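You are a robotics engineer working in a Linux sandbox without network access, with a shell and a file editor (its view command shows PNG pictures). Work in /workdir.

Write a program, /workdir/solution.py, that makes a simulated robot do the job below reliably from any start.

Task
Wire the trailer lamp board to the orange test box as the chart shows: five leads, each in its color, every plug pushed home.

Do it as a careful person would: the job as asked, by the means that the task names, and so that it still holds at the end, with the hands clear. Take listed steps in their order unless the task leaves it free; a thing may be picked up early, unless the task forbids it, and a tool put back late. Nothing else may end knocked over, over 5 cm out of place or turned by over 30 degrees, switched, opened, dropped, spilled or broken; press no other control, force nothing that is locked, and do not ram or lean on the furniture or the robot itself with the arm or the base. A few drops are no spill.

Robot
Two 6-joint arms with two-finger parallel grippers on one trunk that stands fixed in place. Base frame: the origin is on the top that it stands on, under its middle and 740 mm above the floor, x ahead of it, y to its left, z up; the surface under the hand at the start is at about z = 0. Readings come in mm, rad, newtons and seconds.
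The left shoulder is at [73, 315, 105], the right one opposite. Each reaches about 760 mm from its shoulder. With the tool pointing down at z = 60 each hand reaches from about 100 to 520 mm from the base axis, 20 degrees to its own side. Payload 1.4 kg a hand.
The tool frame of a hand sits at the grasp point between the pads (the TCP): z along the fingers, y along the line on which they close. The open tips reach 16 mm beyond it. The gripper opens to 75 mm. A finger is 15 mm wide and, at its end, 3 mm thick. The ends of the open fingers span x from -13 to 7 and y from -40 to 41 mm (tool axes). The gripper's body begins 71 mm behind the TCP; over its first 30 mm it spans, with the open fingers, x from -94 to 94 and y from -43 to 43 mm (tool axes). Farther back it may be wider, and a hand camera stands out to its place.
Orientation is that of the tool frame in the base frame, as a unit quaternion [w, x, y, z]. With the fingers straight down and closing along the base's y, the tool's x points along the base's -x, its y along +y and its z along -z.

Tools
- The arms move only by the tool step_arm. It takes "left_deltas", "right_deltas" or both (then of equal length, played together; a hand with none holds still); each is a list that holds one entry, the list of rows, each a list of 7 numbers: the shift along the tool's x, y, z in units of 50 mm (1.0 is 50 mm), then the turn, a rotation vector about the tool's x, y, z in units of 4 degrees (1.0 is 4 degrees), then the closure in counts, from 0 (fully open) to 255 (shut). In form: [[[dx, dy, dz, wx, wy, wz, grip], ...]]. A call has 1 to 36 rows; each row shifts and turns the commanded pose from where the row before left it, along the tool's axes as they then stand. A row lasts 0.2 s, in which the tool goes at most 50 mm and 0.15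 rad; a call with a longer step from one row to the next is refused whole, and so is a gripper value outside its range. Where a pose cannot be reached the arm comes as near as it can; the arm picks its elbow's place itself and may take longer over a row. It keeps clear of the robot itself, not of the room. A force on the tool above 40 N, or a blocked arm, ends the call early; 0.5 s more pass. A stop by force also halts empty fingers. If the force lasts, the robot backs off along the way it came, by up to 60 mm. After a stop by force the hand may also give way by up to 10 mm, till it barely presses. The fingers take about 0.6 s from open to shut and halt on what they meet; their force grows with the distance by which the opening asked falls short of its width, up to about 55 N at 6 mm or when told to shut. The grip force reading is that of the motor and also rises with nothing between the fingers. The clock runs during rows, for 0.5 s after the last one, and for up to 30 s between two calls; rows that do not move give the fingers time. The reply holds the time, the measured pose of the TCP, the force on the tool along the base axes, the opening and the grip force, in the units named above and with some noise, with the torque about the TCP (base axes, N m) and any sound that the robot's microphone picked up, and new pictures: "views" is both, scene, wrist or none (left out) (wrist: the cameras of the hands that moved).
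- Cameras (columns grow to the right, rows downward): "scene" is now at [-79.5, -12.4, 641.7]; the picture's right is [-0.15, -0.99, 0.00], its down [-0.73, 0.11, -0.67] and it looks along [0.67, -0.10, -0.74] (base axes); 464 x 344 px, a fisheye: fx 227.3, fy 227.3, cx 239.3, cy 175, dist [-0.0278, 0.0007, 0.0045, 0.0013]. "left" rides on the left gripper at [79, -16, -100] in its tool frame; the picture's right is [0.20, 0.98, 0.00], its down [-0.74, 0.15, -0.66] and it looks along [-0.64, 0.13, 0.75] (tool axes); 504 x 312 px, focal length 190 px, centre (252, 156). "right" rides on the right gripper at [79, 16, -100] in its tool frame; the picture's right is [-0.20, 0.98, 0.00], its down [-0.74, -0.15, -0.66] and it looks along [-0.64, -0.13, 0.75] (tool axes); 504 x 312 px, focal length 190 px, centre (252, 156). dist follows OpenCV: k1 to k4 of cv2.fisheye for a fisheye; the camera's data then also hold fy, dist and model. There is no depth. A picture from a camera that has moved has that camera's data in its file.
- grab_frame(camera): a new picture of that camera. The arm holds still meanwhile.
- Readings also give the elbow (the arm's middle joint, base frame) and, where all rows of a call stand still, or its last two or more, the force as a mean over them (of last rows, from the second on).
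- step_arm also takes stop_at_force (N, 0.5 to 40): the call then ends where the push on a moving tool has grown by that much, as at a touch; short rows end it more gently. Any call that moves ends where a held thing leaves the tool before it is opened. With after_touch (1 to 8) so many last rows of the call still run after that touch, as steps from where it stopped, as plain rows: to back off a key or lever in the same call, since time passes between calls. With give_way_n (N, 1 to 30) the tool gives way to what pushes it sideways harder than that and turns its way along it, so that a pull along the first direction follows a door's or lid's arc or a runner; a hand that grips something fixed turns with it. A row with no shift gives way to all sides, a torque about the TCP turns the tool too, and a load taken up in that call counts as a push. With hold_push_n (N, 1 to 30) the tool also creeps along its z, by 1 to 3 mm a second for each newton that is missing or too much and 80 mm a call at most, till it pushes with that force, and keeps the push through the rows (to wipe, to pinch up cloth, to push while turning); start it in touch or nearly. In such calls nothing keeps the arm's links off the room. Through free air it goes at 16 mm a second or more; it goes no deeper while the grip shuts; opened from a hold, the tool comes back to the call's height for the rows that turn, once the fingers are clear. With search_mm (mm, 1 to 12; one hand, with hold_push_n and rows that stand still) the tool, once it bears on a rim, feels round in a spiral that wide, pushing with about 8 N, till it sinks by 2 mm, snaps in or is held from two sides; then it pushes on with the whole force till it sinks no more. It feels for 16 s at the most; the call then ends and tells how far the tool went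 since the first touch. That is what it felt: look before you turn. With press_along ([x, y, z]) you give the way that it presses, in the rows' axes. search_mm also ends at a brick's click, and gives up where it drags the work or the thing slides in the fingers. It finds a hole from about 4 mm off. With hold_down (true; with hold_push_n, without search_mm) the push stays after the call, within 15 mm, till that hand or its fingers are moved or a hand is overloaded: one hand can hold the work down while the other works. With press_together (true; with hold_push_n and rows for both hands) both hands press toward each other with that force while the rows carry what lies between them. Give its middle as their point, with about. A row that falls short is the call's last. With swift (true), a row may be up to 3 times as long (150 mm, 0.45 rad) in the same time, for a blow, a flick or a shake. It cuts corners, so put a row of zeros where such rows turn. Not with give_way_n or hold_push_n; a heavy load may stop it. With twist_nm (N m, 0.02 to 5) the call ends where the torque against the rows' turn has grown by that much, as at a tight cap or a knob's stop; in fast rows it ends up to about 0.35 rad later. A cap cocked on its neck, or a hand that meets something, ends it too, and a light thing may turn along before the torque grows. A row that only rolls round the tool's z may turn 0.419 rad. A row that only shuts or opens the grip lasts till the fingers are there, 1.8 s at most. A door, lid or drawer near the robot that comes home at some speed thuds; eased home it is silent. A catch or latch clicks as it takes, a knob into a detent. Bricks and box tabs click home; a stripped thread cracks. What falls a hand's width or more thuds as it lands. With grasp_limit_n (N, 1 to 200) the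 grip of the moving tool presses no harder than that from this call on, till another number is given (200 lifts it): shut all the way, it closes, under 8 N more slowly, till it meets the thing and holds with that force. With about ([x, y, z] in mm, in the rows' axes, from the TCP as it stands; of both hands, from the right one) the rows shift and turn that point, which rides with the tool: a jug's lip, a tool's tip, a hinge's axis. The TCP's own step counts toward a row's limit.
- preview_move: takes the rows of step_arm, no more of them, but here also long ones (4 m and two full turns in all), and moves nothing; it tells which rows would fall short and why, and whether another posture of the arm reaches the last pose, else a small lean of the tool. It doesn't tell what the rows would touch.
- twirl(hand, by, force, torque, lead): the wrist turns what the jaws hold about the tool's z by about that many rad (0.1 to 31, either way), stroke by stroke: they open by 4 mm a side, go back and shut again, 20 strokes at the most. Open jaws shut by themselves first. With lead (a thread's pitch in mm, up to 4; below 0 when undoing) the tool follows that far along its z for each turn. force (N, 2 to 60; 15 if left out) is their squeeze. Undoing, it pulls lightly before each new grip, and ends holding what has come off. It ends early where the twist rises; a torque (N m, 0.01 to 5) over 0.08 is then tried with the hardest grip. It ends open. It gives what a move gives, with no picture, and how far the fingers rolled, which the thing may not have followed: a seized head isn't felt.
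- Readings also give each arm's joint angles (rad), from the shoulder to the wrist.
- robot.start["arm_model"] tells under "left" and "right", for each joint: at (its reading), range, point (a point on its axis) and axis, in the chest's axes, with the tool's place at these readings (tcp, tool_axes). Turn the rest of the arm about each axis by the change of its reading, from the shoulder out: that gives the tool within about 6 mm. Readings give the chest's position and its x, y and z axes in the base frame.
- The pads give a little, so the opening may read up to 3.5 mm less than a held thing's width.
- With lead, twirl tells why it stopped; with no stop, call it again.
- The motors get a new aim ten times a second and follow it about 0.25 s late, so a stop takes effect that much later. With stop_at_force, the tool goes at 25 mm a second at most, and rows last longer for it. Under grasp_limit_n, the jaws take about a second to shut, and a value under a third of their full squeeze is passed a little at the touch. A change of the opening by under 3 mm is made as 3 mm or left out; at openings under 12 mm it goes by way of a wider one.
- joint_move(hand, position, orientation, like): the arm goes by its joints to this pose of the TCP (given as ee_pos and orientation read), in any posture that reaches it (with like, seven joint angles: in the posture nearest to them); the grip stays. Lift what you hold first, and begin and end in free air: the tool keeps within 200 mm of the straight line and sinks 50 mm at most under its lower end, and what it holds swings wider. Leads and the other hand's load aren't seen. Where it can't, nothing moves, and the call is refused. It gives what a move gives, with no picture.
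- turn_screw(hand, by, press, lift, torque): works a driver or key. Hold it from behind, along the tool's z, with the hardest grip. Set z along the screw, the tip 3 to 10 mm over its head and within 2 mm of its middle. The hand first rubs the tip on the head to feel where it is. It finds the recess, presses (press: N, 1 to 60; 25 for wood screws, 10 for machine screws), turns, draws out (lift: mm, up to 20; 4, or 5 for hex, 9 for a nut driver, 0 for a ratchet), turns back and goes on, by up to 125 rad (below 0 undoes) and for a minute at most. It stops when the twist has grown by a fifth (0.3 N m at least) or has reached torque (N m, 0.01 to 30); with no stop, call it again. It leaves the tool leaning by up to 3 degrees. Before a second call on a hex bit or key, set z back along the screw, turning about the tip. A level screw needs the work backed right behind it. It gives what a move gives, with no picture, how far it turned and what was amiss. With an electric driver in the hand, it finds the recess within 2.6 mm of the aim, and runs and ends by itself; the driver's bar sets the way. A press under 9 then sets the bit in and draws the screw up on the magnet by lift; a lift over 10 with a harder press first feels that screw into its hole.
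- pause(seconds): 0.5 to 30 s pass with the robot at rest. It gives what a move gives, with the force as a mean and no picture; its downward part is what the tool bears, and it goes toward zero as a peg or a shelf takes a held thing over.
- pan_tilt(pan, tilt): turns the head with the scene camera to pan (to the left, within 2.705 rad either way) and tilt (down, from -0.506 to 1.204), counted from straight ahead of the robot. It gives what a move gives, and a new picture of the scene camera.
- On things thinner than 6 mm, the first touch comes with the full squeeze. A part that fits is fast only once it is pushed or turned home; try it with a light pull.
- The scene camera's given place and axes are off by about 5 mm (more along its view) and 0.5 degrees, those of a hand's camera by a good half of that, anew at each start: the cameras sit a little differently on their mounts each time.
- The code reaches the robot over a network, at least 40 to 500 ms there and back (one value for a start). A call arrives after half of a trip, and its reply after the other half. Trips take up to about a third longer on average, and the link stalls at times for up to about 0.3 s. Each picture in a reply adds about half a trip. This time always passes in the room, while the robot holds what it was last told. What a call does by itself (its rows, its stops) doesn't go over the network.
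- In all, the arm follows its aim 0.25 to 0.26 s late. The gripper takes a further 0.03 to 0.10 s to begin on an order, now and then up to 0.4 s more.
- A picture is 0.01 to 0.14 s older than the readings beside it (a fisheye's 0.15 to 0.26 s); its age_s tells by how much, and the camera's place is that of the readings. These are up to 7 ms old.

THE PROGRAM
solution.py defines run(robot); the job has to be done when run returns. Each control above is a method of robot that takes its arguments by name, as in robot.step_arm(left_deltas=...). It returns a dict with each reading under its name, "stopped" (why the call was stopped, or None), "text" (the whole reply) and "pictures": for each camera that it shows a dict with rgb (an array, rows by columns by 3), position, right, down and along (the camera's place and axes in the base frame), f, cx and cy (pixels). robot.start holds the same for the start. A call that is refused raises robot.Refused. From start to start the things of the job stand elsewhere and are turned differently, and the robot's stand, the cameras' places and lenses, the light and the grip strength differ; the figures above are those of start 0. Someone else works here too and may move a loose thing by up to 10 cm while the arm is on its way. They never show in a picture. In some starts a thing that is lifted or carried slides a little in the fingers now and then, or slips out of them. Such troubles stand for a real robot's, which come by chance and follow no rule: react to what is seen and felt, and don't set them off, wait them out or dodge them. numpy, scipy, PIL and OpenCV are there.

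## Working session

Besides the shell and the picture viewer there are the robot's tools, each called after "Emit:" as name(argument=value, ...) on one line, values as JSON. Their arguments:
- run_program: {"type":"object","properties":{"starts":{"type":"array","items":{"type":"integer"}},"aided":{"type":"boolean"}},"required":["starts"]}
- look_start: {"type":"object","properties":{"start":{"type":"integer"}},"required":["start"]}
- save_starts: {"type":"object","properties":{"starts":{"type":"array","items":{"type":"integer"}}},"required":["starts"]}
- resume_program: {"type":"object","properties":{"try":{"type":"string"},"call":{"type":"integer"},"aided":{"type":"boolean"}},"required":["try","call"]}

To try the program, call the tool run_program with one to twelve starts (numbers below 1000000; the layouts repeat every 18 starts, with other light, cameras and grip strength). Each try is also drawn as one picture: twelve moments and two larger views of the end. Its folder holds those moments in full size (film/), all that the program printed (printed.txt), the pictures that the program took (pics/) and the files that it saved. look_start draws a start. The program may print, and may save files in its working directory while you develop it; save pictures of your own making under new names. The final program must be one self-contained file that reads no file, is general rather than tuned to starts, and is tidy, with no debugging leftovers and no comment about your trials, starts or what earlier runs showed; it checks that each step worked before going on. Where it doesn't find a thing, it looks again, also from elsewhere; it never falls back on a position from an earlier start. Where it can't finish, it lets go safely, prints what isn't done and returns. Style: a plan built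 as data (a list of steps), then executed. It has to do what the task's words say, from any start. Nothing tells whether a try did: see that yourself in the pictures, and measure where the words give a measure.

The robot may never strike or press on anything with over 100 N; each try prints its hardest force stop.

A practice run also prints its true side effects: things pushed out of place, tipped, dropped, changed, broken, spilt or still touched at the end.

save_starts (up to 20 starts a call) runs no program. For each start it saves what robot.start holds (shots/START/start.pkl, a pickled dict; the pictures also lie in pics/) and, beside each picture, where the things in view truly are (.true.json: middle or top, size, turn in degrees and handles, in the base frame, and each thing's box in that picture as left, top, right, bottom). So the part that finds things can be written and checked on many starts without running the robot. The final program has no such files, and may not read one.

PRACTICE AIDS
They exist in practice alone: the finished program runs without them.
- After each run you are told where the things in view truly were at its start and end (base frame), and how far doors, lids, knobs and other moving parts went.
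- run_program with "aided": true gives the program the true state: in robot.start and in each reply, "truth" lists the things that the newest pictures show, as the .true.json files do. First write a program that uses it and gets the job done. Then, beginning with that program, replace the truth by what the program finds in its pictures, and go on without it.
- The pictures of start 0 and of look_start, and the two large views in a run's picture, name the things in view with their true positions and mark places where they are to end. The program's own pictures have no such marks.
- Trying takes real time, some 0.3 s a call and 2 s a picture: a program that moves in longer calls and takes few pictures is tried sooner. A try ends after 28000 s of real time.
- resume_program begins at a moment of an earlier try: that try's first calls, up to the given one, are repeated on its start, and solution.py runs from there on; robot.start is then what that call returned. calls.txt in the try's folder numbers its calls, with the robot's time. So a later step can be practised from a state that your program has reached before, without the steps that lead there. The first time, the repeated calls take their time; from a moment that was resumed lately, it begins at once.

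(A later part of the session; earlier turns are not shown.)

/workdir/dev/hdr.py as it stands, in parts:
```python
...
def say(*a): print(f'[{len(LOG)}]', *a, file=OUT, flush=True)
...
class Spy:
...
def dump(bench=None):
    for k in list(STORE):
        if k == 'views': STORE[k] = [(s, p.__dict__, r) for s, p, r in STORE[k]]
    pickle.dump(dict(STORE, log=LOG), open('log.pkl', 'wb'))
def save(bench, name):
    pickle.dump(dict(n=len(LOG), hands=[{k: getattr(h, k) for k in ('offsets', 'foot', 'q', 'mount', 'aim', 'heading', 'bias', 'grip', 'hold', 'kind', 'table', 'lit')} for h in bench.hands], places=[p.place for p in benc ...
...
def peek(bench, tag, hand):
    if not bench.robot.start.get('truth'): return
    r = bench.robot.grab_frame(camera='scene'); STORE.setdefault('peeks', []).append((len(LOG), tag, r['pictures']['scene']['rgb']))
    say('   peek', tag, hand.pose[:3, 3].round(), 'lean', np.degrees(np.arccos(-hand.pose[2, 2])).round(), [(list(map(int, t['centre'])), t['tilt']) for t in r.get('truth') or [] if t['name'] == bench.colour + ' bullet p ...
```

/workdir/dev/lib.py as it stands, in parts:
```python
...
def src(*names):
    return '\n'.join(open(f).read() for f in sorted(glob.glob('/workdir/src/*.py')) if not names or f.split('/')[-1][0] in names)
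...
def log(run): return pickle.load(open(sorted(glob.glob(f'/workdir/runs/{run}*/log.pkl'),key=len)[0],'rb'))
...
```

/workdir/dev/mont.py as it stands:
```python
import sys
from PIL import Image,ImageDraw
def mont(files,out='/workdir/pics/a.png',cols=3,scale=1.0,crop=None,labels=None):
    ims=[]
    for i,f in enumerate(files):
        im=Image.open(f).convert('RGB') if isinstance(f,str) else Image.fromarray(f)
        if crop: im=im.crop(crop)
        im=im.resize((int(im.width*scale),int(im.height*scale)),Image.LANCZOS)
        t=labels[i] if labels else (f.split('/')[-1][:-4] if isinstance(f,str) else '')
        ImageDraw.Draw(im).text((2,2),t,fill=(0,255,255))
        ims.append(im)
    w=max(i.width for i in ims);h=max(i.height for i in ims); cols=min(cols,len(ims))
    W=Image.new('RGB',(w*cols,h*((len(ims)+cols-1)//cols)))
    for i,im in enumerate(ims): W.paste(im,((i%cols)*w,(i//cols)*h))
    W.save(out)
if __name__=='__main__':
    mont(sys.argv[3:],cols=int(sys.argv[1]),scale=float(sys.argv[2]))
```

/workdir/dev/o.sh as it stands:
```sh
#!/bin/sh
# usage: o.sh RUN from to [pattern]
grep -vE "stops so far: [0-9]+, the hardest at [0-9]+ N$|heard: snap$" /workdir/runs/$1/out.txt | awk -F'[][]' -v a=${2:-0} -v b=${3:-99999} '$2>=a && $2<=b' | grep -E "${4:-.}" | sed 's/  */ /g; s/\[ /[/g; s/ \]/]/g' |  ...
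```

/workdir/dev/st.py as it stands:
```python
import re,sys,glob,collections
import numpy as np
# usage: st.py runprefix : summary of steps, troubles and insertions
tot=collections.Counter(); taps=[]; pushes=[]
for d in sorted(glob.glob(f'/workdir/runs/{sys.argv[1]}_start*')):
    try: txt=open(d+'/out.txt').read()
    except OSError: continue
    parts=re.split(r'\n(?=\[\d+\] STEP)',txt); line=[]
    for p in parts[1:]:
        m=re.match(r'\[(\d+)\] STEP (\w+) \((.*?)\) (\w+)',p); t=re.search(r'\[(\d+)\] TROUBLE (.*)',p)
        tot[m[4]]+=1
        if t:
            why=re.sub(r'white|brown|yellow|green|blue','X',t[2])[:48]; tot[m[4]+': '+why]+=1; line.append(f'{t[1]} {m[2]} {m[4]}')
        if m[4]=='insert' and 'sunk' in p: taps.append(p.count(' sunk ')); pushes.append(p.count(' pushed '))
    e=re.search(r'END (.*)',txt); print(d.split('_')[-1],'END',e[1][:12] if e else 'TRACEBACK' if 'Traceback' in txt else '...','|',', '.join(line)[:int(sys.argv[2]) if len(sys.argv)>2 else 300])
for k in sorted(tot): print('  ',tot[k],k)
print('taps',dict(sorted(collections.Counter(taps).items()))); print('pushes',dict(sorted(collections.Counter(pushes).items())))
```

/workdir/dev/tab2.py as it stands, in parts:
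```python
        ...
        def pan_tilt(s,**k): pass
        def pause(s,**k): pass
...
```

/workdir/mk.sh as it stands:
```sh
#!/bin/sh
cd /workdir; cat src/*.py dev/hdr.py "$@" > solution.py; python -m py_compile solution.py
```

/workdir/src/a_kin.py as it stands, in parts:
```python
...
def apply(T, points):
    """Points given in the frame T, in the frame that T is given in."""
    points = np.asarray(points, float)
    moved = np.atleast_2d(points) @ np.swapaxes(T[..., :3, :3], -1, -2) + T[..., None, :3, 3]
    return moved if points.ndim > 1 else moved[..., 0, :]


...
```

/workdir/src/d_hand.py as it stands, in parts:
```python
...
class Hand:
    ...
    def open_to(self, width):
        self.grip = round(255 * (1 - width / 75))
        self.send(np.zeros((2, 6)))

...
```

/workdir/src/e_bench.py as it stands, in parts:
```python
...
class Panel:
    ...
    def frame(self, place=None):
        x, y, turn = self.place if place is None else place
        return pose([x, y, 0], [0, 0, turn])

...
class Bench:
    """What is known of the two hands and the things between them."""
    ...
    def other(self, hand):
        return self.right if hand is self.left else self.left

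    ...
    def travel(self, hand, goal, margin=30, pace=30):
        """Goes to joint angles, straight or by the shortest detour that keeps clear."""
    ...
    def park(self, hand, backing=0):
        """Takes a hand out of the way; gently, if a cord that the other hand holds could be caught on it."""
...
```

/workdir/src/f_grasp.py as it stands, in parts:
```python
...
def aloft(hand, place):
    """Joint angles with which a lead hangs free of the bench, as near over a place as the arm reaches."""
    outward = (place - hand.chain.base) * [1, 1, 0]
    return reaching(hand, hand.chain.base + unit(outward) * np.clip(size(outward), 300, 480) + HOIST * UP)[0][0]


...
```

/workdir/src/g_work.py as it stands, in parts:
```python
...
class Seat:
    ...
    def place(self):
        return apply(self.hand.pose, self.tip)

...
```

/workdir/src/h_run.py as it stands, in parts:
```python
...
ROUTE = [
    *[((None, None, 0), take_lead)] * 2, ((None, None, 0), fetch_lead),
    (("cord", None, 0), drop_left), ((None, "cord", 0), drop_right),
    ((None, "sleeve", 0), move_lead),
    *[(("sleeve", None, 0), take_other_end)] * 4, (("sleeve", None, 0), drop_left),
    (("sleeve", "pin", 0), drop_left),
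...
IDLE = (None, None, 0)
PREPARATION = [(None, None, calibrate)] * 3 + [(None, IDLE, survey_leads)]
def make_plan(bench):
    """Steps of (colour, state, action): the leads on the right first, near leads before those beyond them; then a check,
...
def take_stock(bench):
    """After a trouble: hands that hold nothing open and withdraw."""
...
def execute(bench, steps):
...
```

Emit:
resume_program(try="027_start19", call=523, aided=true)

```text
start 19: the program ran to its end; ended at 1469 s after 78 calls; force stops 0; side effects: tw yellow a is still touched; picture: runs/036_start19/film.png
truly, at the start (base frame, mm): white test lead middle [458.0, 668.0, 4.0]; white bullet plug middle [332.0, 703.0, 6.0], turned 80.0 degrees; white bullet plug middle [333.0, 668.0, 6.0], turned 81.0 degrees; brown test lead middle [631.0, -245.0, 2.0]; brown bullet plug middle [504.0, -253.0, 7.0], turned 86.0 degrees; yellow test lead middle [495.0, 654.0, 5.0]; yellow bullet plug middle [369.0, 632.0, 6.0], turned 105.0 degrees; yellow bullet plug middle [379.0, 603.0, 6.0], turned 104.0 degrees; green test lead middle [449.0, -296.0, 2.0]; green bullet plug middle [324.0, -330.0, 7.0], turned 125.0 degrees; green bullet plug middle [342.0, -356.0, 7.0], turned 125.0 degrees; blue test lead middle [586.0, 607.0, 2.0]; blue bullet plug middle [470.0, 552.0, 7.0], turned 123.0 degrees; trailer lamp board middle [415.0, 142.0, 46.0], turned -89.0 degrees
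truly, at the end (base frame, mm): white test lead middle [308.0, 155.0, 69.0]; brown test lead middle [376.0, 167.0, 62.0]; yellow test lead middle [457.0, -390.0, 265.0]; yellow bullet plug middle [465.0, -389.0, 495.0], turned -73.0 degrees; green test lead middle [365.0, 3.0, 70.0]; green bullet plug middle [400.0, -9.0, 51.0], turned 147.0 degrees; blue test lead middle [586.0, 607.0, 2.0]; five way test box middle [270.0, 140.0, 24.0], turned -90.0 degrees; trailer lamp board middle [415.0, 142.0, 46.0], turned -89.0 degrees
```

```bash
cd /workdir; W=200 dev/o.sh 036_start19 0 999 | head -30; cat > dev/cv.py <<'E'
exec(open('/workdir/dev/lib.py').read()); exec(src())
import cv2
# usage: cv.py RUN_startN ... : top and side views of the cord votes
ims=[];lab=[]
for run in sys.argv[1:]:
    L=log(run); b=None
    for n,pts,t in L.get('cords',[]):
        im=np.full((420,700,3),60,np.uint8); sh=t[0]/(t[1]+1.5)
        for r in L['log'][::-1]:
            tr=[x for x in r.get('truth') or [] if 'board' in x['name']]
            if tr: c=tr[0]['centre']; break
        for i in np.argsort(sh):
            p=pts[i]; col=(0,255,0) if sh[i]>0.6 else (int(400*sh[i]),0,0)
            cv2.circle(im,(int(350-(p[1]-c[1])*.6),int(300-(p[0]-100)*.6)),1,col,-1); cv2.circle(im,(int(350-(p[1]-c[1])*.6),int(410-p[2]*.6)),1,col,-1)
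        cv2.rectangle(im,(350-126,int(300-(c[0]-157)*.6)),(350+126,int(300-(c[0]-43)*.6)),(255,255,255),1)
        ims.append(im); lab.append(f'{run} {n}')
mont(ims[:6],cols=2,labels=lab)
E
python3 dev/cv.py 036_start19
```

```text
[0] STEP yellow (None, None, 0) fetch_lead 1212
[41] cord 314 0.8235294117647058 [0.5 3. 3.3 3.7 3.9 4.1]
[46] peek pinch [448. -98. 34.] lean 11.0 [([459, -104, 20], 41)]
[48] pinched right [449.2 -96.4 43.8] 11.6
[58] STEP yellow (None, None, 0) take_lead 1372
[60] too awkward left sleeve 110.0 [457. -388. 7.] [0.8 -0.6]
[60] too awkward left sleeve 41.0 [542. -203. 7.] [1. -0.1]
[60] found yellow views 1 costs [2. 9.3 11. 13.2]
[60] pick yellow right pin [457.4 -388.4 6.5] [0.8 -0.6] angle -85.0 tilt 0.0
[63] seen 1.0 [0. -1.7 1.3]
[65] seen 0.92 [0. 0.2 -0.1]
[66] crowd [1.3 1.4 1.3 1.4] [0. 0. -0.]
[73] settle [2.1 2.1 1.8 1.8 1.8 1.7] 
[74] down rise 3.9 miss [1.2 -0.6 1.1]
[75] closed 2.0
[78] peek hoisted [459. -388. 520.] lean 85.0 [([465, -389, 495], 170)]
```

View /workdir/pics/a.png

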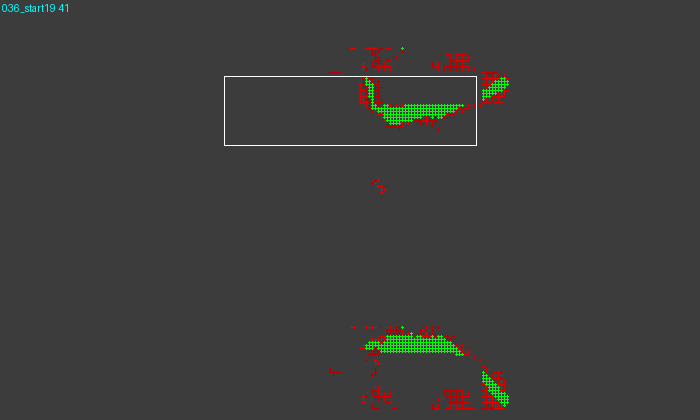

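```bash
cd /workdir; cat > dev/k3.py <<'E'
def run(robot):
    try:
        bench = Bench(Spy(robot)); execute(bench, PREPARATION); save(bench, 'cal')
        rng = np.random.default_rng(int(abs(bench.box.place[0]) * 1000))
        plan = make_plan(bench); order = list(dict.fromkeys(s[0] for s in plan))[:5]
        for n, colour in enumerate(order):
            if n in (1, 2, 4):
                execute(bench, [(colour, IDLE, take_lead)] * 2)
                for h in bench.hands:
                    if h.kind:
                        with suppress(Trouble):
                            bench.park(bench.other(h))
                            p = apply(bench.board.frame(), [rng.uniform(-130, 50), rng.uniform(-220, 220), 0])
                            bench.travel(h, aloft(h, p), pace=20)
                        h.open_to(26); bench.robot.pause(seconds=3); say('DROPPED', colour); bench.robot.pan_tilt(pan=0.3, tilt=0.9)
                        take_stock(bench); peek(bench, 'dropped', h)
            execute(bench, [(colour, s, a) for s, a in ROUTE * 3])
        execute(bench, [(None, IDLE, check_wiring), (None, IDLE, withdraw)])
        say('END', len(bench.plugged), bench.left.reply['time_s'], round(time.process_time())); print(len(bench.plugged))
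    except Exception: say(traceback.format_exc())
    finally: dump()
E
./mk.sh dev/k3.py
```

```text
(no output)
```

Emit:
run_program(starts=[36,37,38,39,40,41,42,43,44,48,49,53], aided=true)

```text
start 36: the program ran to its end; ended at 5900 s after 2528 calls; force stops 0; side effects: none; picture: runs/037_start36/film.png
truly, at the start (base frame, mm): white test lead middle [333.0, 497.0, 2.0]; white bullet plug middle [206.0, 479.0, 7.0], turned 106.0 degrees; white bullet plug middle [215.0, 448.0, 7.0], turned 106.0 degrees; brown test lead middle [335.0, -290.0, 6.0]; brown bullet plug middle [213.0, -320.0, 7.0], turned 109.0 degrees; brown bullet plug middle [223.0, -350.0, 7.0], turned 109.0 degrees; yellow test lead middle [420.0, 562.0, 2.0]; yellow bullet plug middle [293.0, 551.0, 7.0], turned 101.0 degrees; yellow bullet plug middle [299.0, 521.0, 7.0], turned 109.0 degrees; green test lead middle [486.0, -372.0, 2.0]; green bullet plug middle [382.0, -298.0, 7.0], turned 62.0 degrees; green bullet plug middle [367.0, -326.0, 6.0], turned 62.0 degrees; blue test lead middle [537.0, 323.0, 2.0]; blue bullet plug middle [416.0, 365.0, 7.0], turned 78.0 degrees; blue bullet plug middle [409.0, 333.0, 7.0], turned 78.0 degrees; trailer lamp board middle [368.0, 38.0, 46.0], turned -89.0 degrees
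truly, at the end (base frame, mm): white test lead middle [237.0, -6.0, 52.0]; white bullet plug middle [209.0, -106.0, 62.0], turned -25.0 degrees; white bullet plug middle [148.0, 127.0, 7.0], turned 172.0 degrees; brown test lead middle [364.0, 426.0, 12.0]; yellow test lead middle [201.0, 47.0, 35.0]; yellow bullet plug middle [299.0, 175.0, 45.0], turned 138.0 degrees; yellow bullet plug middle [167.0, -137.0, 10.0], turned 82.0 degrees; green test lead middle [270.0, -54.0, 73.0]; green bullet plug middle [354.0, -112.0, 51.0], turned 17.0 degrees; green bullet plug middle [294.0, -78.0, 17.0], turned -7.0 degrees; blue test lead middle [320.0, -16.0, 80.0]; blue bullet plug middle [350.0, 108.0, 51.0], turned 105.0 degrees
take_lead: the right arm was stopped: out of reach
hand_over: the brown plug has turned in the right hand
take_lead: the green plug is no longer where it was seen
take_lead: no green plug is seen where it can be taken
insert: things on the bench have changed
insert: things on the bench have changed
take_other_end: the right arm was stopped: out of reach
take_other_end: no green plug is seen where it can be taken
take_lead: the white plug is no longer where it was seen
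take_other_end: something holds the right hand back
insert: the white plug doesn't go home in the test box
insert: the white plug doesn't go home in the test box
hand_over: the right arm was stopped: stopped in row 10 (right hand): the held thing left the tool; the commanded pose is now the measured one
take_lead: something holds the left hand back
drop_left: the left arm was stopped: out of reach
hand_over: the left arm finds no free way
hand_over: the left arm finds no free way
hand_over: the left arm finds no free way
take_lead: the left arm was stopped: out of reach
hand_over: the yellow plug has turned in the right hand
hand_over: the yellow plug has turned in the right hand
hand_over: the yellow plug has turned in the right hand
take_other_end: no yellow plug is seen where it can be taken
take_other_end: no yellow plug is seen where it can be taken
take_other_end: no blue plug is seen where it can be taken
insert: the blue plug doesn't go home in the test box
insert: the blue plug doesn't go home in the test box
hand_over: the left hand can't take the blue plug over
hand_over: the left hand can't take the blue plug over
hand_over: the left hand can't take the blue plug over
take_lead: the left hand can't reach its goal
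take_other_end: no blue plug is seen where it can be taken
insert: things on the bench have changed
3

start 37: the program ran to its end; ended at 2717 s after 1126 calls; force stops 0; side effects: none; picture: runs/037_start37/film.png
truly, at the start (base frame, mm): white test lead middle [458.0, 668.0, 4.0]; white bullet plug middle [332.0, 703.0, 6.0], turned 80.0 degrees; white bullet plug middle [333.0, 668.0, 6.0], turned 81.0 degrees; brown test lead middle [631.0, -245.0, 2.0]; brown bullet plug middle [504.0, -253.0, 7.0], turned 86.0 degrees; yellow test lead middle [495.0, 654.0, 5.0]; yellow bullet plug middle [369.0, 632.0, 6.0], turned 105.0 degrees; yellow bullet plug middle [379.0, 603.0, 6.0], turned 104.0 degrees; green test lead middle [449.0, -296.0, 2.0]; green bullet plug middle [324.0, -330.0, 7.0], turned 125.0 degrees; green bullet plug middle [342.0, -356.0, 7.0], turned 125.0 degrees; blue test lead middle [586.0, 607.0, 2.0]; blue bullet plug middle [470.0, 552.0, 7.0], turned 123.0 degrees; trailer lamp board middle [415.0, 142.0, 46.0], turned -89.0 degrees
truly, at the end (base frame, mm): white test lead middle [366.0, 138.0, 79.0]; white bullet plug middle [397.0, 141.0, 51.0], turned 112.0 degrees; brown test lead middle [322.0, 93.0, 71.0]; brown bullet plug middle [282.0, 190.0, 60.0], turned -148.0 degrees; brown bullet plug middle [399.0, 71.0, 51.0], turned 54.0 degrees; yellow test lead middle [359.0, 169.0, 63.0]; yellow bullet plug middle [282.0, 140.0, 61.0], turned 27.0 degrees; green test lead middle [389.0, 11.0, 75.0]; green bullet plug middle [282.0, 90.0, 60.0], turned 73.0 degrees; green bullet plug middle [400.0, -9.0, 51.0], turned -166.0 degrees; blue test lead middle [376.0, 88.0, 85.0]; blue bullet plug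 middle [282.0, 40.0, 60.0], turned -102.0 degrees; five way test box middle [270.0, 140.0, 24.0], turned -90.0 degrees; trailer lamp board middle [415.0, 142.0, 46.0], turned -89.0 degrees
take_lead: the right hand missed the brown plug
take_other_end: no yellow plug is seen where it can be taken
take_other_end: no yellow plug is seen where it can be taken
take_other_end: no yellow plug is seen where it can be taken
take_other_end: no yellow plug is seen where it can be taken
10

start 38: the program ran to its end; ended at 2827 s after 1114 calls; force stops 2, the hardest at 40 N; side effects: none; picture: runs/037_start38/film.png
truly, at the start (base frame, mm): white test lead middle [404.0, 593.0, 2.0]; brown test lead middle [454.0, -202.0, 2.0]; brown bullet plug middle [337.0, -151.0, 7.0], turned 73.0 degrees; brown bullet plug middle [328.0, -181.0, 6.0], turned 73.0 degrees; yellow test lead middle [486.0, 670.0, 2.0]; green test lead middle [403.0, -335.0, 2.0]; green bullet plug middle [282.0, -293.0, 7.0], turned 78.0 degrees; green bullet plug middle [276.0, -324.0, 6.0], turned 78.0 degrees; blue test lead middle [510.0, 419.0, 2.0]; blue bullet plug middle [401.0, 487.0, 7.0], turned 65.0 degrees; blue bullet plug middle [388.0, 458.0, 7.0], turned 65.0 degrees; trailer lamp board middle [410.0, 140.0, 46.0], turned -90.0 degrees; five way test box middle [257.0, 140.0, 24.0], turned -90.0 degrees; wiring chart middle [610.0, 138.0, 133.0], turned -90.0 degrees
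truly, at the end (base frame, mm): white test lead middle [307.0, 133.0, 71.0]; white bullet plug middle [392.0, 140.0, 51.0], turned -13.0 degrees; white bullet plug middle [269.0, 240.0, 60.0], turned -139.0 degrees; brown test lead middle [309.0, 118.0, 64.0]; brown bullet plug middle [392.0, 70.0, 51.0], turned -124.0 degrees; brown bullet plug middle [269.0, 190.0, 60.0], turned -109.0 degrees; yellow test lead middle [332.0, 192.0, 73.0]; yellow bullet plug middle [269.0, 140.0, 60.0], turned 10.0 degrees; yellow bullet plug middle [392.0, 290.0, 51.0], turned -149.0 degrees; green test lead middle [356.0, 38.0, 69.0]; green bullet plug middle [392.0, -10.0, 51.0], turned -84.0 degrees; green bullet plug middle [269.0, 91.0, 60.0], turned 172.0 degrees; blue test lead middle [365.0, 83.0, 65.0]; blue bullet plug middle [392.0, 210.0, 51.0], turned -80.0 degrees; blue bullet plug middle [269.0, 40.0, 60.0], turned 48.0 degrees; five way test box middle [257.0, 140.0, 24.0], turned -90.0 degrees
move_lead: the right arm was stopped: out of reach
take_other_end: the right hand missed the green plug
take_lead: the right hand missed the brown plug
take_other_end: the right hand missed the brown plug
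10

start 39: the program ran to its end; ended at 2521 s after 1013 calls; force stops 0; side effects: none; picture: runs/037_start39/film.png
truly, at the start (base frame, mm): white test lead middle [407.0, 621.0, 2.0]; white bullet plug middle [288.0, 574.0, 6.0], turned 119.0 degrees; white bullet plug middle [304.0, 546.0, 7.0], turned 119.0 degrees; brown test lead middle [608.0, -166.0, 2.0]; brown bullet plug middle [506.0, -242.0, 7.0], turned 119.0 degrees; yellow test lead middle [478.0, 419.0, 2.0]; yellow bullet plug middle [368.0, 483.0, 7.0], turned 67.0 degrees; yellow bullet plug middle [355.0, 454.0, 7.0], turned 67.0 degrees; green test lead middle [579.0, -403.0, -17.0]; green bullet plug middle [482.0, -328.0, 7.0], turned 57.0 degrees; green bullet plug middle [464.0, -356.0, 7.0], turned 57.0 degrees; blue test lead middle [507.0, 522.0, 2.0]; blue bullet plug middle [386.0, 563.0, 7.0], turned 78.0 degrees; blue bullet plug middle [379.0, 532.0, 7.0], turned 78.0 degrees; trailer lamp board middle [410.0, 140.0, 46.0], turned -90.0 degrees
truly, at the end (base frame, mm): white test lead middle [318.0, 135.0, 80.0]; white bullet plug middle [392.0, 140.0, 51.0], turned 104.0 degrees; brown test lead middle [342.0, 102.0, 72.0]; brown bullet plug middle [392.0, 70.0, 51.0], turned -64.0 degrees; brown bullet plug middle [277.0, 194.0, 60.0], turned -158.0 degrees; yellow test lead middle [338.0, 174.0, 95.0]; yellow bullet plug middle [277.0, 145.0, 60.0], turned -77.0 degrees; yellow bullet plug middle [392.0, 290.0, 51.0], turned -133.0 degrees; green test lead middle [371.0, 30.0, 60.0]; green bullet plug middle [392.0, -10.0, 51.0], turned -18.0 degrees; green bullet plug middle [278.0, 95.0, 60.0], turned 141.0 degrees; blue test lead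 middle [368.0, 114.0, 68.0]; blue bullet plug middle [392.0, 210.0, 51.0], turned -137.0 degrees; blue bullet plug middle [278.0, 44.0, 60.0], turned 150.0 degrees; five way test box middle [265.0, 144.0, 24.0], turned -89.0 degrees; trailer lamp board middle [410.0, 140.0, 46.0], turned -90.0 degrees
take_lead: no blue plug is seen where it can be taken
hand_over: the hands can't meet with the plug held like this
hand_over: the hands can't meet with the plug held like this
hand_over: the hands can't meet with the plug held like this
10

start 40: the program ran to its end; ended at 2631 s after 1011 calls; force stops 0; side effects: none; picture: runs/037_start40/film.png
truly, at the start (base frame, mm): white test lead middle [383.0, 563.0, 5.0]; white bullet plug middle [257.0, 571.0, 7.0], turned 99.0 degrees; white bullet plug middle [262.0, 539.0, 7.0], turned 99.0 degrees; brown test lead middle [433.0, -321.0, 2.0]; brown bullet plug middle [320.0, -262.0, 7.0], turned 70.0 degrees; brown bullet plug middle [309.0, -292.0, 6.0], turned 70.0 degrees; yellow test lead middle [496.0, 588.0, 2.0]; yellow bullet plug middle [368.0, 583.0, 7.0], turned 100.0 degrees; green test lead middle [558.0, -238.0, 2.0]; green bullet plug middle [430.0, -231.0, 7.0], turned 94.0 degrees; green bullet plug middle [433.0, -263.0, 7.0], turned 94.0 degrees; blue test lead middle [580.0, 450.0, 2.0]; blue bullet plug middle [471.0, 383.0, 7.0], turned 114.0 degrees; wiring chart middle [581.0, 54.0, 133.0], turned -90.0 degrees; trailer lamp board middle [410.0, 90.0, 46.0], turned -90.0 degrees; five way test box middle [270.0, 90.0, 24.0], turned -90.0 degrees
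truly, at the end (base frame, mm): white test lead middle [323.0, 93.0, 73.0]; white bullet plug middle [392.0, 90.0, 51.0], turned 0.0 degrees; white bullet plug middle [282.0, 190.0, 60.0], turned 174.0 degrees; brown test lead middle [382.0, 91.0, 59.0]; brown bullet plug middle [282.0, 140.0, 60.0], turned 73.0 degrees; brown bullet plug middle [392.0, 20.0, 51.0], turned 74.0 degrees; yellow test lead middle [342.0, 119.0, 70.0]; yellow bullet plug middle [282.0, 90.0, 60.0], turned 3.0 degrees; yellow bullet plug middle [392.0, 240.0, 51.0], turned -128.0 degrees; green test lead middle [376.0, -23.0, 61.0]; green bullet plug middle [282.0, 40.0, 60.0], turned -96.0 degrees; green bullet plug middle [392.0, -60.0, 51.0], turned 154.0 degrees; blue test lead middle [388.0, 60.0, 62.0]; blue bullet plug middle [282.0, -10.0, 60.0], turned 109.0 degrees; blue bullet plug middle [392.0, 160.0, 51.0], turned 87.0 degrees; five way test box middle [270.0, 90.0, 24.0], turned -90.0 degrees
hand_over: the white plug has turned in the right hand
hand_over: the hands can't meet with the plug held like this
hand_over: the hands can't meet with the plug held like this
hand_over: the blue plug has turned in the right hand
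10

start 41: the program ran to its end; ended at 2697 s after 1122 calls; force stops 0; side effects: none; picture: runs/037_start41/film.png
truly, at the start (base frame, mm): white test lead middle [310.0, 738.0, 2.0]; brown test lead middle [519.0, -140.0, 2.0]; brown bullet plug middle [405.0, -81.0, 6.0], turned 70.0 degrees; brown bullet plug middle [394.0, -111.0, 7.0], turned 70.0 degrees; yellow test lead middle [382.0, 603.0, 5.0]; green test lead middle [407.0, -41.0, 2.0]; green bullet plug middle [289.0, -89.0, 7.0], turned 119.0 degrees; green bullet plug middle [304.0, -117.0, 7.0], turned 119.0 degrees; blue test lead middle [498.0, 719.0, 2.0]; blue bullet plug middle [408.0, 629.0, 7.0], turned 128.0 degrees; trailer lamp board middle [360.0, 240.0, 46.0], turned -90.0 degrees; wiring chart middle [540.0, 264.0, 133.0], turned -88.0 degrees; five way test box middle [220.0, 240.0, 24.0], turned -90.0 degrees; clevis end middle [681.0, -601.0, 203.0], turned -54.0 degrees
truly, at the end (base frame, mm): white test lead middle [283.0, 261.0, 48.0]; white bullet plug middle [334.0, 243.0, 51.0], turned -128.0 degrees; white bullet plug middle [232.0, 340.0, 60.0], turned -50.0 degrees; brown test lead middle [274.0, 174.0, 77.0]; brown bullet plug middle [331.0, 173.0, 52.0], turned -113.0 degrees; brown bullet plug middle [232.0, 290.0, 60.0], turned 121.0 degrees; yellow test lead middle [323.0, 283.0, 62.0]; yellow bullet plug middle [340.0, 393.0, 51.0], turned -58.0 degrees; yellow bullet plug middle [232.0, 240.0, 60.0], turned 56.0 degrees; green test lead middle [319.0, 96.0, 68.0]; green bullet plug middle [232.0, 190.0, 60.0], turned 62.0 degrees; green bullet plug middle [327.0, 94.0, 51.0], turned 129.0 degrees; blue test lead middle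 [286.0, 215.0, 67.0]; blue bullet plug middle [337.0, 313.0, 51.0], turned 164.0 degrees; blue bullet plug middle [232.0, 140.0, 60.0], turned 134.0 degrees; five way test box middle [220.0, 240.0, 24.0], turned -90.0 degrees
take_lead: no brown plug is seen where it can be taken
take_other_end: no blue plug is seen where it can be taken
10

start 42: the program ran to its end; ended at 3233 s after 1118 calls; force stops 1, the hardest at 40 N; side effects: none; picture: runs/037_start42/film.png
truly, at the start (base frame, mm): white test lead middle [381.0, 650.0, 3.0]; brown test lead middle [509.0, -203.0, 2.0]; brown bullet plug middle [390.0, -155.0, 7.0], turned 75.0 degrees; brown bullet plug middle [382.0, -186.0, 6.0], turned 75.0 degrees; yellow test lead middle [377.0, 601.0, 4.0]; green test lead middle [453.0, -285.0, 2.0]; green bullet plug middle [337.0, -231.0, 6.0], turned 72.0 degrees; green bullet plug middle [327.0, -261.0, 6.0], turned 72.0 degrees; blue test lead middle [579.0, 517.0, 2.0]; blue bullet plug middle [467.0, 456.0, 7.0], turned 126.0 degrees; blue bullet plug middle [485.0, 430.0, 7.0], turned 126.0 degrees; trailer lamp board middle [415.0, 131.0, 46.0], turned -91.0 degrees; five way test box middle [270.0, 140.0, 24.0], turned -90.0 degrees; wiring chart middle [612.0, 158.0, 133.0], turned -89.0 degrees
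truly, at the end (base frame, mm): white test lead middle [300.0, 141.0, 75.0]; white bullet plug middle [349.0, 173.0, 8.0], turned -29.0 degrees; brown test lead middle [312.0, 67.0, 68.0]; brown bullet plug middle [395.0, 61.0, 51.0], turned -97.0 degrees; brown bullet plug middle [282.0, 190.0, 60.0], turned -9.0 degrees; yellow test lead middle [383.0, 176.0, 65.0]; yellow bullet plug middle [400.0, 281.0, 51.0], turned 94.0 degrees; yellow bullet plug middle [282.0, 140.0, 60.0], turned 95.0 degrees; green test lead middle [384.0, 68.0, 64.0]; green bullet plug middle [394.0, -19.0, 51.0], turned -107.0 degrees; green bullet plug middle [282.0, 90.0, 60.0], turned 100.0 degrees; blue test lead middle [393.0, 89.0, 84.0]; blue bullet plug middle [282.0, 40.0, 60.0], turned 110.0 degrees; blue bullet plug middle [398.0, 201.0, 51.0], turned 161.0 degrees; five way test box middle [270.0, 140.0, 24.0], turned -90.0 degrees; trailer lamp board middle [415.0, 131.0, 46.0], turned -91.0 degrees
take_lead: the white plug is no longer where it was seen
take_lead: the white plug is no longer where it was seen
fetch_lead: the left hand missed the white cord
take_lead: the white plug is no longer where it was seen
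take_lead: the white plug is no longer where it was seen
fetch_lead: the left hand missed the white cord
take_lead: no white plug is seen where it can be taken
take_lead: the white plug is no longer where it was seen
fetch_lead: the left hand missed the white cord
8

start 43: the program ran to its end; ended at 2842 s after 1142 calls; force stops 0; side effects: none; picture: runs/037_start43/film.png
truly, at the start (base frame, mm): white test lead middle [333.0, 531.0, 6.0]; white bullet plug middle [207.0, 506.0, 6.0], turned -80.0 degrees; brown test lead middle [507.0, -360.0, 2.0]; brown bullet plug middle [386.0, -317.0, 7.0], turned 77.0 degrees; brown bullet plug middle [379.0, -348.0, 6.0], turned 77.0 degrees; yellow test lead middle [405.0, 557.0, 2.0]; yellow bullet plug middle [279.0, 537.0, 7.0], turned 108.0 degrees; yellow bullet plug middle [288.0, 504.0, 7.0], turned 107.0 degrees; green test lead middle [432.0, -492.0, 1.0]; green bullet plug middle [315.0, -441.0, 6.0], turned 73.0 degrees; green bullet plug middle [306.0, -472.0, 6.0], turned 73.0 degrees; blue test lead middle [491.0, 468.0, 2.0]; blue bullet plug middle [364.0, 454.0, 7.0], turned 103.0 degrees; blue bullet plug middle [371.0, 423.0, 7.0], turned 103.0 degrees; trailer lamp board middle [360.0, 40.0, 46.0], turned -90.0 degrees; wiring chart middle [550.0, 35.0, 133.0], turned -88.0 degrees
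truly, at the end (base frame, mm): white test lead middle [319.0, -191.0, 17.0]; white bullet plug middle [162.0, -163.0, 7.0], turned 74.0 degrees; white bullet plug middle [283.0, -158.0, 7.0], turned 25.0 degrees; brown test lead middle [288.0, -10.0, 56.0]; brown bullet plug middle [232.0, 90.0, 60.0], turned -65.0 degrees; brown bullet plug middle [342.0, -30.0, 51.0], turned -5.0 degrees; yellow test lead middle [344.0, 71.0, 89.0]; yellow bullet plug middle [232.0, 40.0, 60.0], turned -12.0 degrees; green test lead middle [304.0, -21.0, 65.0]; green bullet plug middle [342.0, -110.0, 51.0], turned 85.0 degrees; green bullet plug middle [232.0, -10.0, 60.0], turned 95.0 degrees; blue test lead middle [335.0, 42.0, 87.0]; blue bullet plug middle [232.0, -60.0, 60.0], turned 98.0 degrees; five way test box middle [220.0, 40.0, 24.0], turned -90.0 degrees
take_lead: the right arm was stopped: out of reach
drop_left: the left arm was stopped: out of reach
hand_over: the white plug slipped out of the right hand
take_lead: the right arm was stopped: out of reach
take_lead: the right arm was stopped: out of reach
fetch_lead: the left hand missed the white cord
take_lead: the right arm was stopped: out of reach
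take_lead: the left arm was stopped: out of reach
take_other_end: the right hand missed the yellow plug
hand_over: the blue plug has turned in the right hand
8

start 44: the program ran to its end; ended at 2926 s after 1313 calls; force stops 0; side effects: none; picture: runs/037_start44/film.png
truly, at the start (base frame, mm): white test lead middle [558.0, 712.0, 2.0]; white bullet plug middle [431.0, 708.0, 7.0], turned 99.0 degrees; white bullet plug middle [436.0, 676.0, 6.0], turned 99.0 degrees; brown test lead middle [376.0, -87.0, 2.0]; brown bullet plug middle [265.0, -150.0, 6.0], turned 112.0 degrees; yellow test lead middle [409.0, 522.0, 2.0]; yellow bullet plug middle [299.0, 583.0, 7.0], turned 62.0 degrees; yellow bullet plug middle [284.0, 554.0, 7.0], turned 62.0 degrees; green test lead middle [514.0, -409.0, -9.0]; green bullet plug middle [403.0, -351.0, 6.0], turned 67.0 degrees; green bullet plug middle [390.0, -380.0, 7.0], turned 67.0 degrees; blue test lead middle [541.0, 429.0, 2.0]; trailer lamp board middle [410.0, 140.0, 46.0], turned -90.0 degrees
truly, at the end (base frame, mm): white test lead middle [328.0, 132.0, 101.0]; white bullet plug middle [405.0, 139.0, 51.0], turned 52.0 degrees; brown test lead middle [357.0, 137.0, 49.0]; brown bullet plug middle [407.0, 69.0, 51.0], turned 29.0 degrees; yellow test lead middle [352.0, 174.0, 69.0]; green test lead middle [381.0, 33.0, 64.0]; green bullet plug middle [282.0, 90.0, 60.0], turned -51.0 degrees; green bullet plug middle [410.0, -11.0, 51.0], turned 128.0 degrees; blue test lead middle [385.0, 105.0, 69.0]; blue bullet plug middle [282.0, 40.0, 60.0], turned 47.0 degrees; five way test box middle [270.0, 140.0, 24.0], turned -90.0 degrees; trailer lamp board middle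 [422.0, 140.0, 46.0], turned -88.0 degrees
hand_over: the brown plug has turned in the right hand
hand_over: the brown plug has turned in the right hand
hand_over: the brown plug has turned in the right hand
insert: the green plug doesn't go home in the lamp board
take_lead: the yellow plug is no longer where it was seen
take_lead: the right arm was stopped: out of reach
take_lead: the right hand missed the white plug
10

start 48: the program ran to its end; ended at 3079 s after 1201 calls; force stops 1, the hardest at 40 N; side effects: none; picture: runs/037_start48/film.png
truly, at the start (base frame, mm): white test lead middle [376.0, 665.0, 2.0]; white bullet plug middle [256.0, 708.0, 7.0], turned 78.0 degrees; white bullet plug middle [249.0, 677.0, 7.0], turned 78.0 degrees; brown test lead middle [443.0, -287.0, 2.0]; brown bullet plug middle [353.0, -197.0, 7.0], turned 52.0 degrees; brown bullet plug middle [333.0, -223.0, 7.0], turned 52.0 degrees; yellow test lead middle [430.0, 553.0, 3.0]; yellow bullet plug middle [300.0, 535.0, 6.0], turned 106.0 degrees; yellow bullet plug middle [317.0, 505.0, 6.0], turned 99.0 degrees; green test lead middle [375.0, -229.0, 6.0]; blue test lead middle [469.0, 557.0, 5.0]; blue bullet plug middle [352.0, 619.0, 6.0], turned 70.0 degrees; blue bullet plug middle [346.0, 578.0, 7.0], turned 71.0 degrees; trailer lamp board middle [409.0, 138.0, 46.0], turned -90.0 degrees
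truly, at the end (base frame, mm): white test lead middle [307.0, 155.0, 71.0]; white bullet plug middle [395.0, 140.0, 51.0], turned 4.0 degrees; brown test lead middle [313.0, 104.0, 64.0]; brown bullet plug middle [392.0, 70.0, 51.0], turned -148.0 degrees; yellow test lead middle [346.0, 172.0, 81.0]; green test lead middle [384.0, 75.0, 82.0]; green bullet plug middle [282.0, 90.0, 60.0], turned 86.0 degrees; green bullet plug middle [390.0, -10.0, 51.0], turned -132.0 degrees; blue test lead middle [330.0, 568.0, 20.0]; five way test box middle [270.0, 140.0, 24.0], turned -90.0 degrees; trailer lamp board middle [413.0, 139.0, 46.0], turned -92.0 degrees
take_other_end: the right hand missed the green plug
take_lead: the right hand missed the brown plug
take_lead: something holds the left hand back
take_lead: something holds the left hand back
fetch_lead: the left hand missed the blue cord
take_lead: something holds the left hand back
take_lead: the left arm was stopped: stopped in row 4 (left hand): the force on the tool passed its limit at 40 N (the readings are from after the stop); the commanded pose is now the measured one
fetch_lead: the left hand missed the blue cord
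take_lead: no blue plug is seen where it can be taken
take_lead: no blue plug is seen where it can be taken
8

start 49: the program ran to its end; ended at 2856 s after 1252 calls; force stops 0; side effects: none; picture: runs/037_start49/film.png
truly, at the start (base frame, mm): white test lead middle [390.0, 592.0, 2.0]; white bullet plug middle [274.0, 538.0, 7.0], turned 122.0 degrees; white bullet plug middle [291.0, 511.0, 6.0], turned 122.0 degrees; brown test lead middle [469.0, -277.0, 6.0]; brown bullet plug middle [348.0, -289.0, 8.0], turned -96.0 degrees; brown bullet plug middle [344.0, -309.0, 7.0], turned -70.0 degrees; yellow test lead middle [591.0, 488.0, 2.0]; yellow bullet plug middle [491.0, 570.0, 7.0], turned 61.0 degrees; yellow bullet plug middle [476.0, 540.0, 6.0], turned 60.0 degrees; green test lead middle [509.0, -278.0, 4.0]; green bullet plug middle [397.0, -217.0, 6.0], turned 69.0 degrees; green bullet plug middle [386.0, -246.0, 6.0], turned 72.0 degrees; blue test lead middle [594.0, 532.0, 5.0]; trailer lamp board middle [410.0, 90.0, 46.0], turned -90.0 degrees; wiring chart middle [592.0, 55.0, 133.0], turned -92.0 degrees; five way test box middle [270.0, 90.0, 24.0], turned -90.0 degrees
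truly, at the end (base frame, mm): white test lead middle [353.0, 106.0, 54.0]; white bullet plug middle [392.0, 90.0, 51.0], turned -153.0 degrees; brown test lead middle [443.0, 117.0, 108.0]; brown bullet plug middle [392.0, 20.0, 52.0], turned -120.0 degrees; brown bullet plug middle [400.0, 127.0, 56.0], turned -7.0 degrees; yellow test lead middle [283.0, 194.0, 87.0]; yellow bullet plug middle [297.0, 90.0, 60.0], turned -57.0 degrees; green test lead middle [363.0, -55.0, 66.0]; green bullet plug middle [292.0, 40.0, 60.0], turned 148.0 degrees; green bullet plug middle [392.0, -60.0, 51.0], turned 28.0 degrees; blue test lead middle [327.0, 76.0, 88.0]; blue bullet plug middle [392.0, 160.0, 51.0], turned 45.0 degrees; blue bullet plug middle [286.0, -9.0, 60.0], turned 123.0 degrees; five way test box middle [285.0, 91.0, 24.0], turned -96.0 degrees; trailer lamp board middle [410.0, 90.0, 46.0], turned -90.0 degrees
take_lead: the right hand missed the brown plug
take_lead: the right arm was stopped: out of reach
take_lead: the right hand missed the green plug
insert: things on the bench have changed
insert: things on the bench have changed
take_other_end: no yellow plug is seen where it can be taken
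take_other_end: the right arm was stopped: out of reach
9

start 53: the program ran to its end; ended at 2782 s after 1129 calls; force stops 1, the hardest at 40 N; side effects: none; picture: runs/037_start53/film.png
truly, at the start (base frame, mm): white test lead middle [565.0, 713.0, 2.0]; white bullet plug middle [438.0, 710.0, 7.0], turned 98.0 degrees; white bullet plug middle [442.0, 678.0, 6.0], turned 98.0 degrees; brown test lead middle [405.0, -336.0, 2.0]; brown bullet plug middle [317.0, -243.0, 7.0], turned 53.0 degrees; brown bullet plug middle [297.0, -268.0, 7.0], turned 50.0 degrees; green test lead middle [500.0, -374.0, 4.0]; green bullet plug middle [373.0, -352.0, 7.0], turned 85.0 degrees; green bullet plug middle [375.0, -400.0, 7.0], turned 98.0 degrees; blue test lead middle [426.0, 599.0, 2.0]; blue bullet plug middle [305.0, 556.0, 7.0], turned 117.0 degrees; blue bullet plug middle [320.0, 528.0, 7.0], turned 117.0 degrees
truly, at the end (base frame, mm): white test lead middle [322.0, 133.0, 83.0]; white bullet plug middle [282.0, 240.0, 60.0], turned -73.0 degrees; white bullet plug middle [400.0, 148.0, 51.0], turned -128.0 degrees; brown test lead middle [382.0, 156.0, 64.0]; brown bullet plug middle [404.0, 78.0, 51.0], turned 171.0 degrees; brown bullet plug middle [282.0, 190.0, 60.0], turned 29.0 degrees; yellow test lead middle [352.0, 240.0, 77.0]; yellow bullet plug middle [282.0, 140.0, 60.0], turned 168.0 degrees; yellow bullet plug middle [393.0, 298.0, 51.0], turned -13.0 degrees; green test lead middle [340.0, 11.0, 49.0]; green bullet plug middle [408.0, -1.0, 51.0], turned -150.0 degrees; green bullet plug middle [282.0, 90.0, 60.0], turned 3.0 degrees; blue test lead middle [382.0, 94.0, 80.0]; blue bullet plug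 middle [282.0, 40.0, 60.0], turned -63.0 degrees; blue bullet plug middle [397.0, 218.0, 51.0], turned 35.0 degrees; five way test box middle [270.0, 140.0, 24.0], turned -90.0 degrees
take_lead: the right hand missed the green plug
drop_left: the left arm was stopped: out of reach
hand_over: the left arm was stopped: out of reach
hand_over: the left arm was stopped: out of reach
insert: the yellow plug doesn't go home in the test box
10
```

```bash
cd /workdir; ls; wc -l src/*.py; python3 dev/st.py 037 200 | cut -c1-220 | head -120
```

```text
__pycache__
dev
mk.sh
old
pics
runs
shots
solution.py
src
start0
truth.py
  141 src/a_kin.py
   88 src/b_pic.py
  143 src/c_plug.py
  156 src/d_hand.py
  369 src/e_bench.py
  223 src/f_grasp.py
  539 src/g_work.py
   73 src/h_run.py
 1732 total
start36 END 3 5899.5 535 | 74 brown take_lead, 145 brown hand_over, 323 green take_lead, 358 green take_lead, 523 green insert, 532 green insert, 579 green take_other_end, 603 green take_other_end, 787 white take_lead, 9
start37 END 10 2716.6 22 | 268 brown take_lead, 712 yellow take_other_end, 735 yellow take_other_end, 757 yellow take_other_end, 780 yellow take_other_end
start38 END 10 2826.4 19 | 95 green move_lead, 182 green take_other_end, 334 brown take_lead, 384 brown take_other_end
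start39 END 10 2520.8 21 | 794 blue take_lead, 932 blue hand_over, 939 blue hand_over, 942 blue hand_over
start40 END 10 2630.7 21 | 474 white hand_over, 482 white hand_over, 485 white hand_over, 878 blue hand_over
start41 END 10 2696.8 29 | 261 brown take_lead, 994 blue take_other_end
start42 END 8 3233.3 363 | 413 white take_lead, 427 white take_lead, 479 white fetch_lead, 507 white take_lead, 537 white take_lead, 587 white fetch_lead, 618 white take_lead, 653 white take_lead, 704 white fetch_lead
start43 END 8 2841.8 310 | 241 brown take_lead, 305 brown drop_left, 531 white hand_over, 549 white take_lead, 564 white take_lead, 620 white fetch_lead, 634 white take_lead, 650 white take_lead, 801 yellow take_other_en
start44 END 10 2925.8 24 | 95 brown hand_over, 106 brown hand_over, 116 brown hand_over, 553 green insert, 638 yellow take_lead, 697 yellow take_lead, 1108 white take_lead
start48 END 8 3078.8 452 | 130 green take_other_end, 291 brown take_lead, 867 blue take_lead, 899 blue take_lead, 950 blue fetch_lead, 986 blue take_lead, 1026 blue take_lead, 1075 blue fetch_lead, 1106 blue take_lead, 1
start49 END 9 2856.0 252 | 77 brown take_lead, 270 green take_lead, 314 green take_lead, 468 green insert, 477 green insert, 832 yellow take_other_end, 864 yellow take_other_end
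start53 END 10 2781.4 23 | 282 green take_lead, 931 yellow drop_left, 938 yellow hand_over, 945 yellow hand_over, 1035 yellow insert
   12 check_wiring
   39 drop_left
   3 drop_left: the left arm was stopped: out of reach 
   6 drop_right
   10 fetch_lead
   6 fetch_lead: the left hand missed the X cord 
   140 hand_over
   10 hand_over: the X plug has turned in the right hand 
   1 hand_over: the X plug slipped out of the right hand 
   5 hand_over: the hands can't meet with the plug held like thi
   3 hand_over: the left arm finds no free way 
   2 hand_over: the left arm was stopped: out of reach 
   3 hand_over: the left hand can't take the X plug over 
   1 hand_over: the right arm was stopped: stopped in row 10 (ri
   122 insert
   1 insert: the X plug doesn't go home in the lamp board 
   5 insert: the X plug doesn't go home in the test box 
   5 insert: things on the bench have changed 
   5 move_lead
   1 move_lead: the right arm was stopped: out of reach 
   1 review_hold
   12 survey_leads
   139 take_lead
   6 take_lead: no X plug is seen where it can be taken 
   4 take_lead: something holds the left hand back 
   8 take_lead: the X plug is no longer where it was seen 
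   2 take_lead: the left arm was stopped: out of reach 
   1 take_lead: the left arm was stopped: stopped in row 4 (left
   1 take_lead: the left hand can't reach its goal 
   7 take_lead: the right arm was stopped: out of reach 
   7 take_lead: the right hand missed the X plug 
   1 take_loose_end
   112 take_other_end
   11 take_other_end: no X plug is seen where it can be taken 
   1 take_other_end: something holds the right hand back 
   2 take_other_end: the right arm was stopped: out of reach 
   4 take_other_end: the right hand missed the X plug 
   12 withdraw
taps {2: 67, 3: 30, 4: 8, 5: 4, 6: 3, 8: 1, 14: 1, 21: 1, 22: 1, 23: 1}
pushes {0: 3, 1: 42, 2: 61, 4: 4, 5: 1, 9: 1, 11: 1, 15: 4}
```

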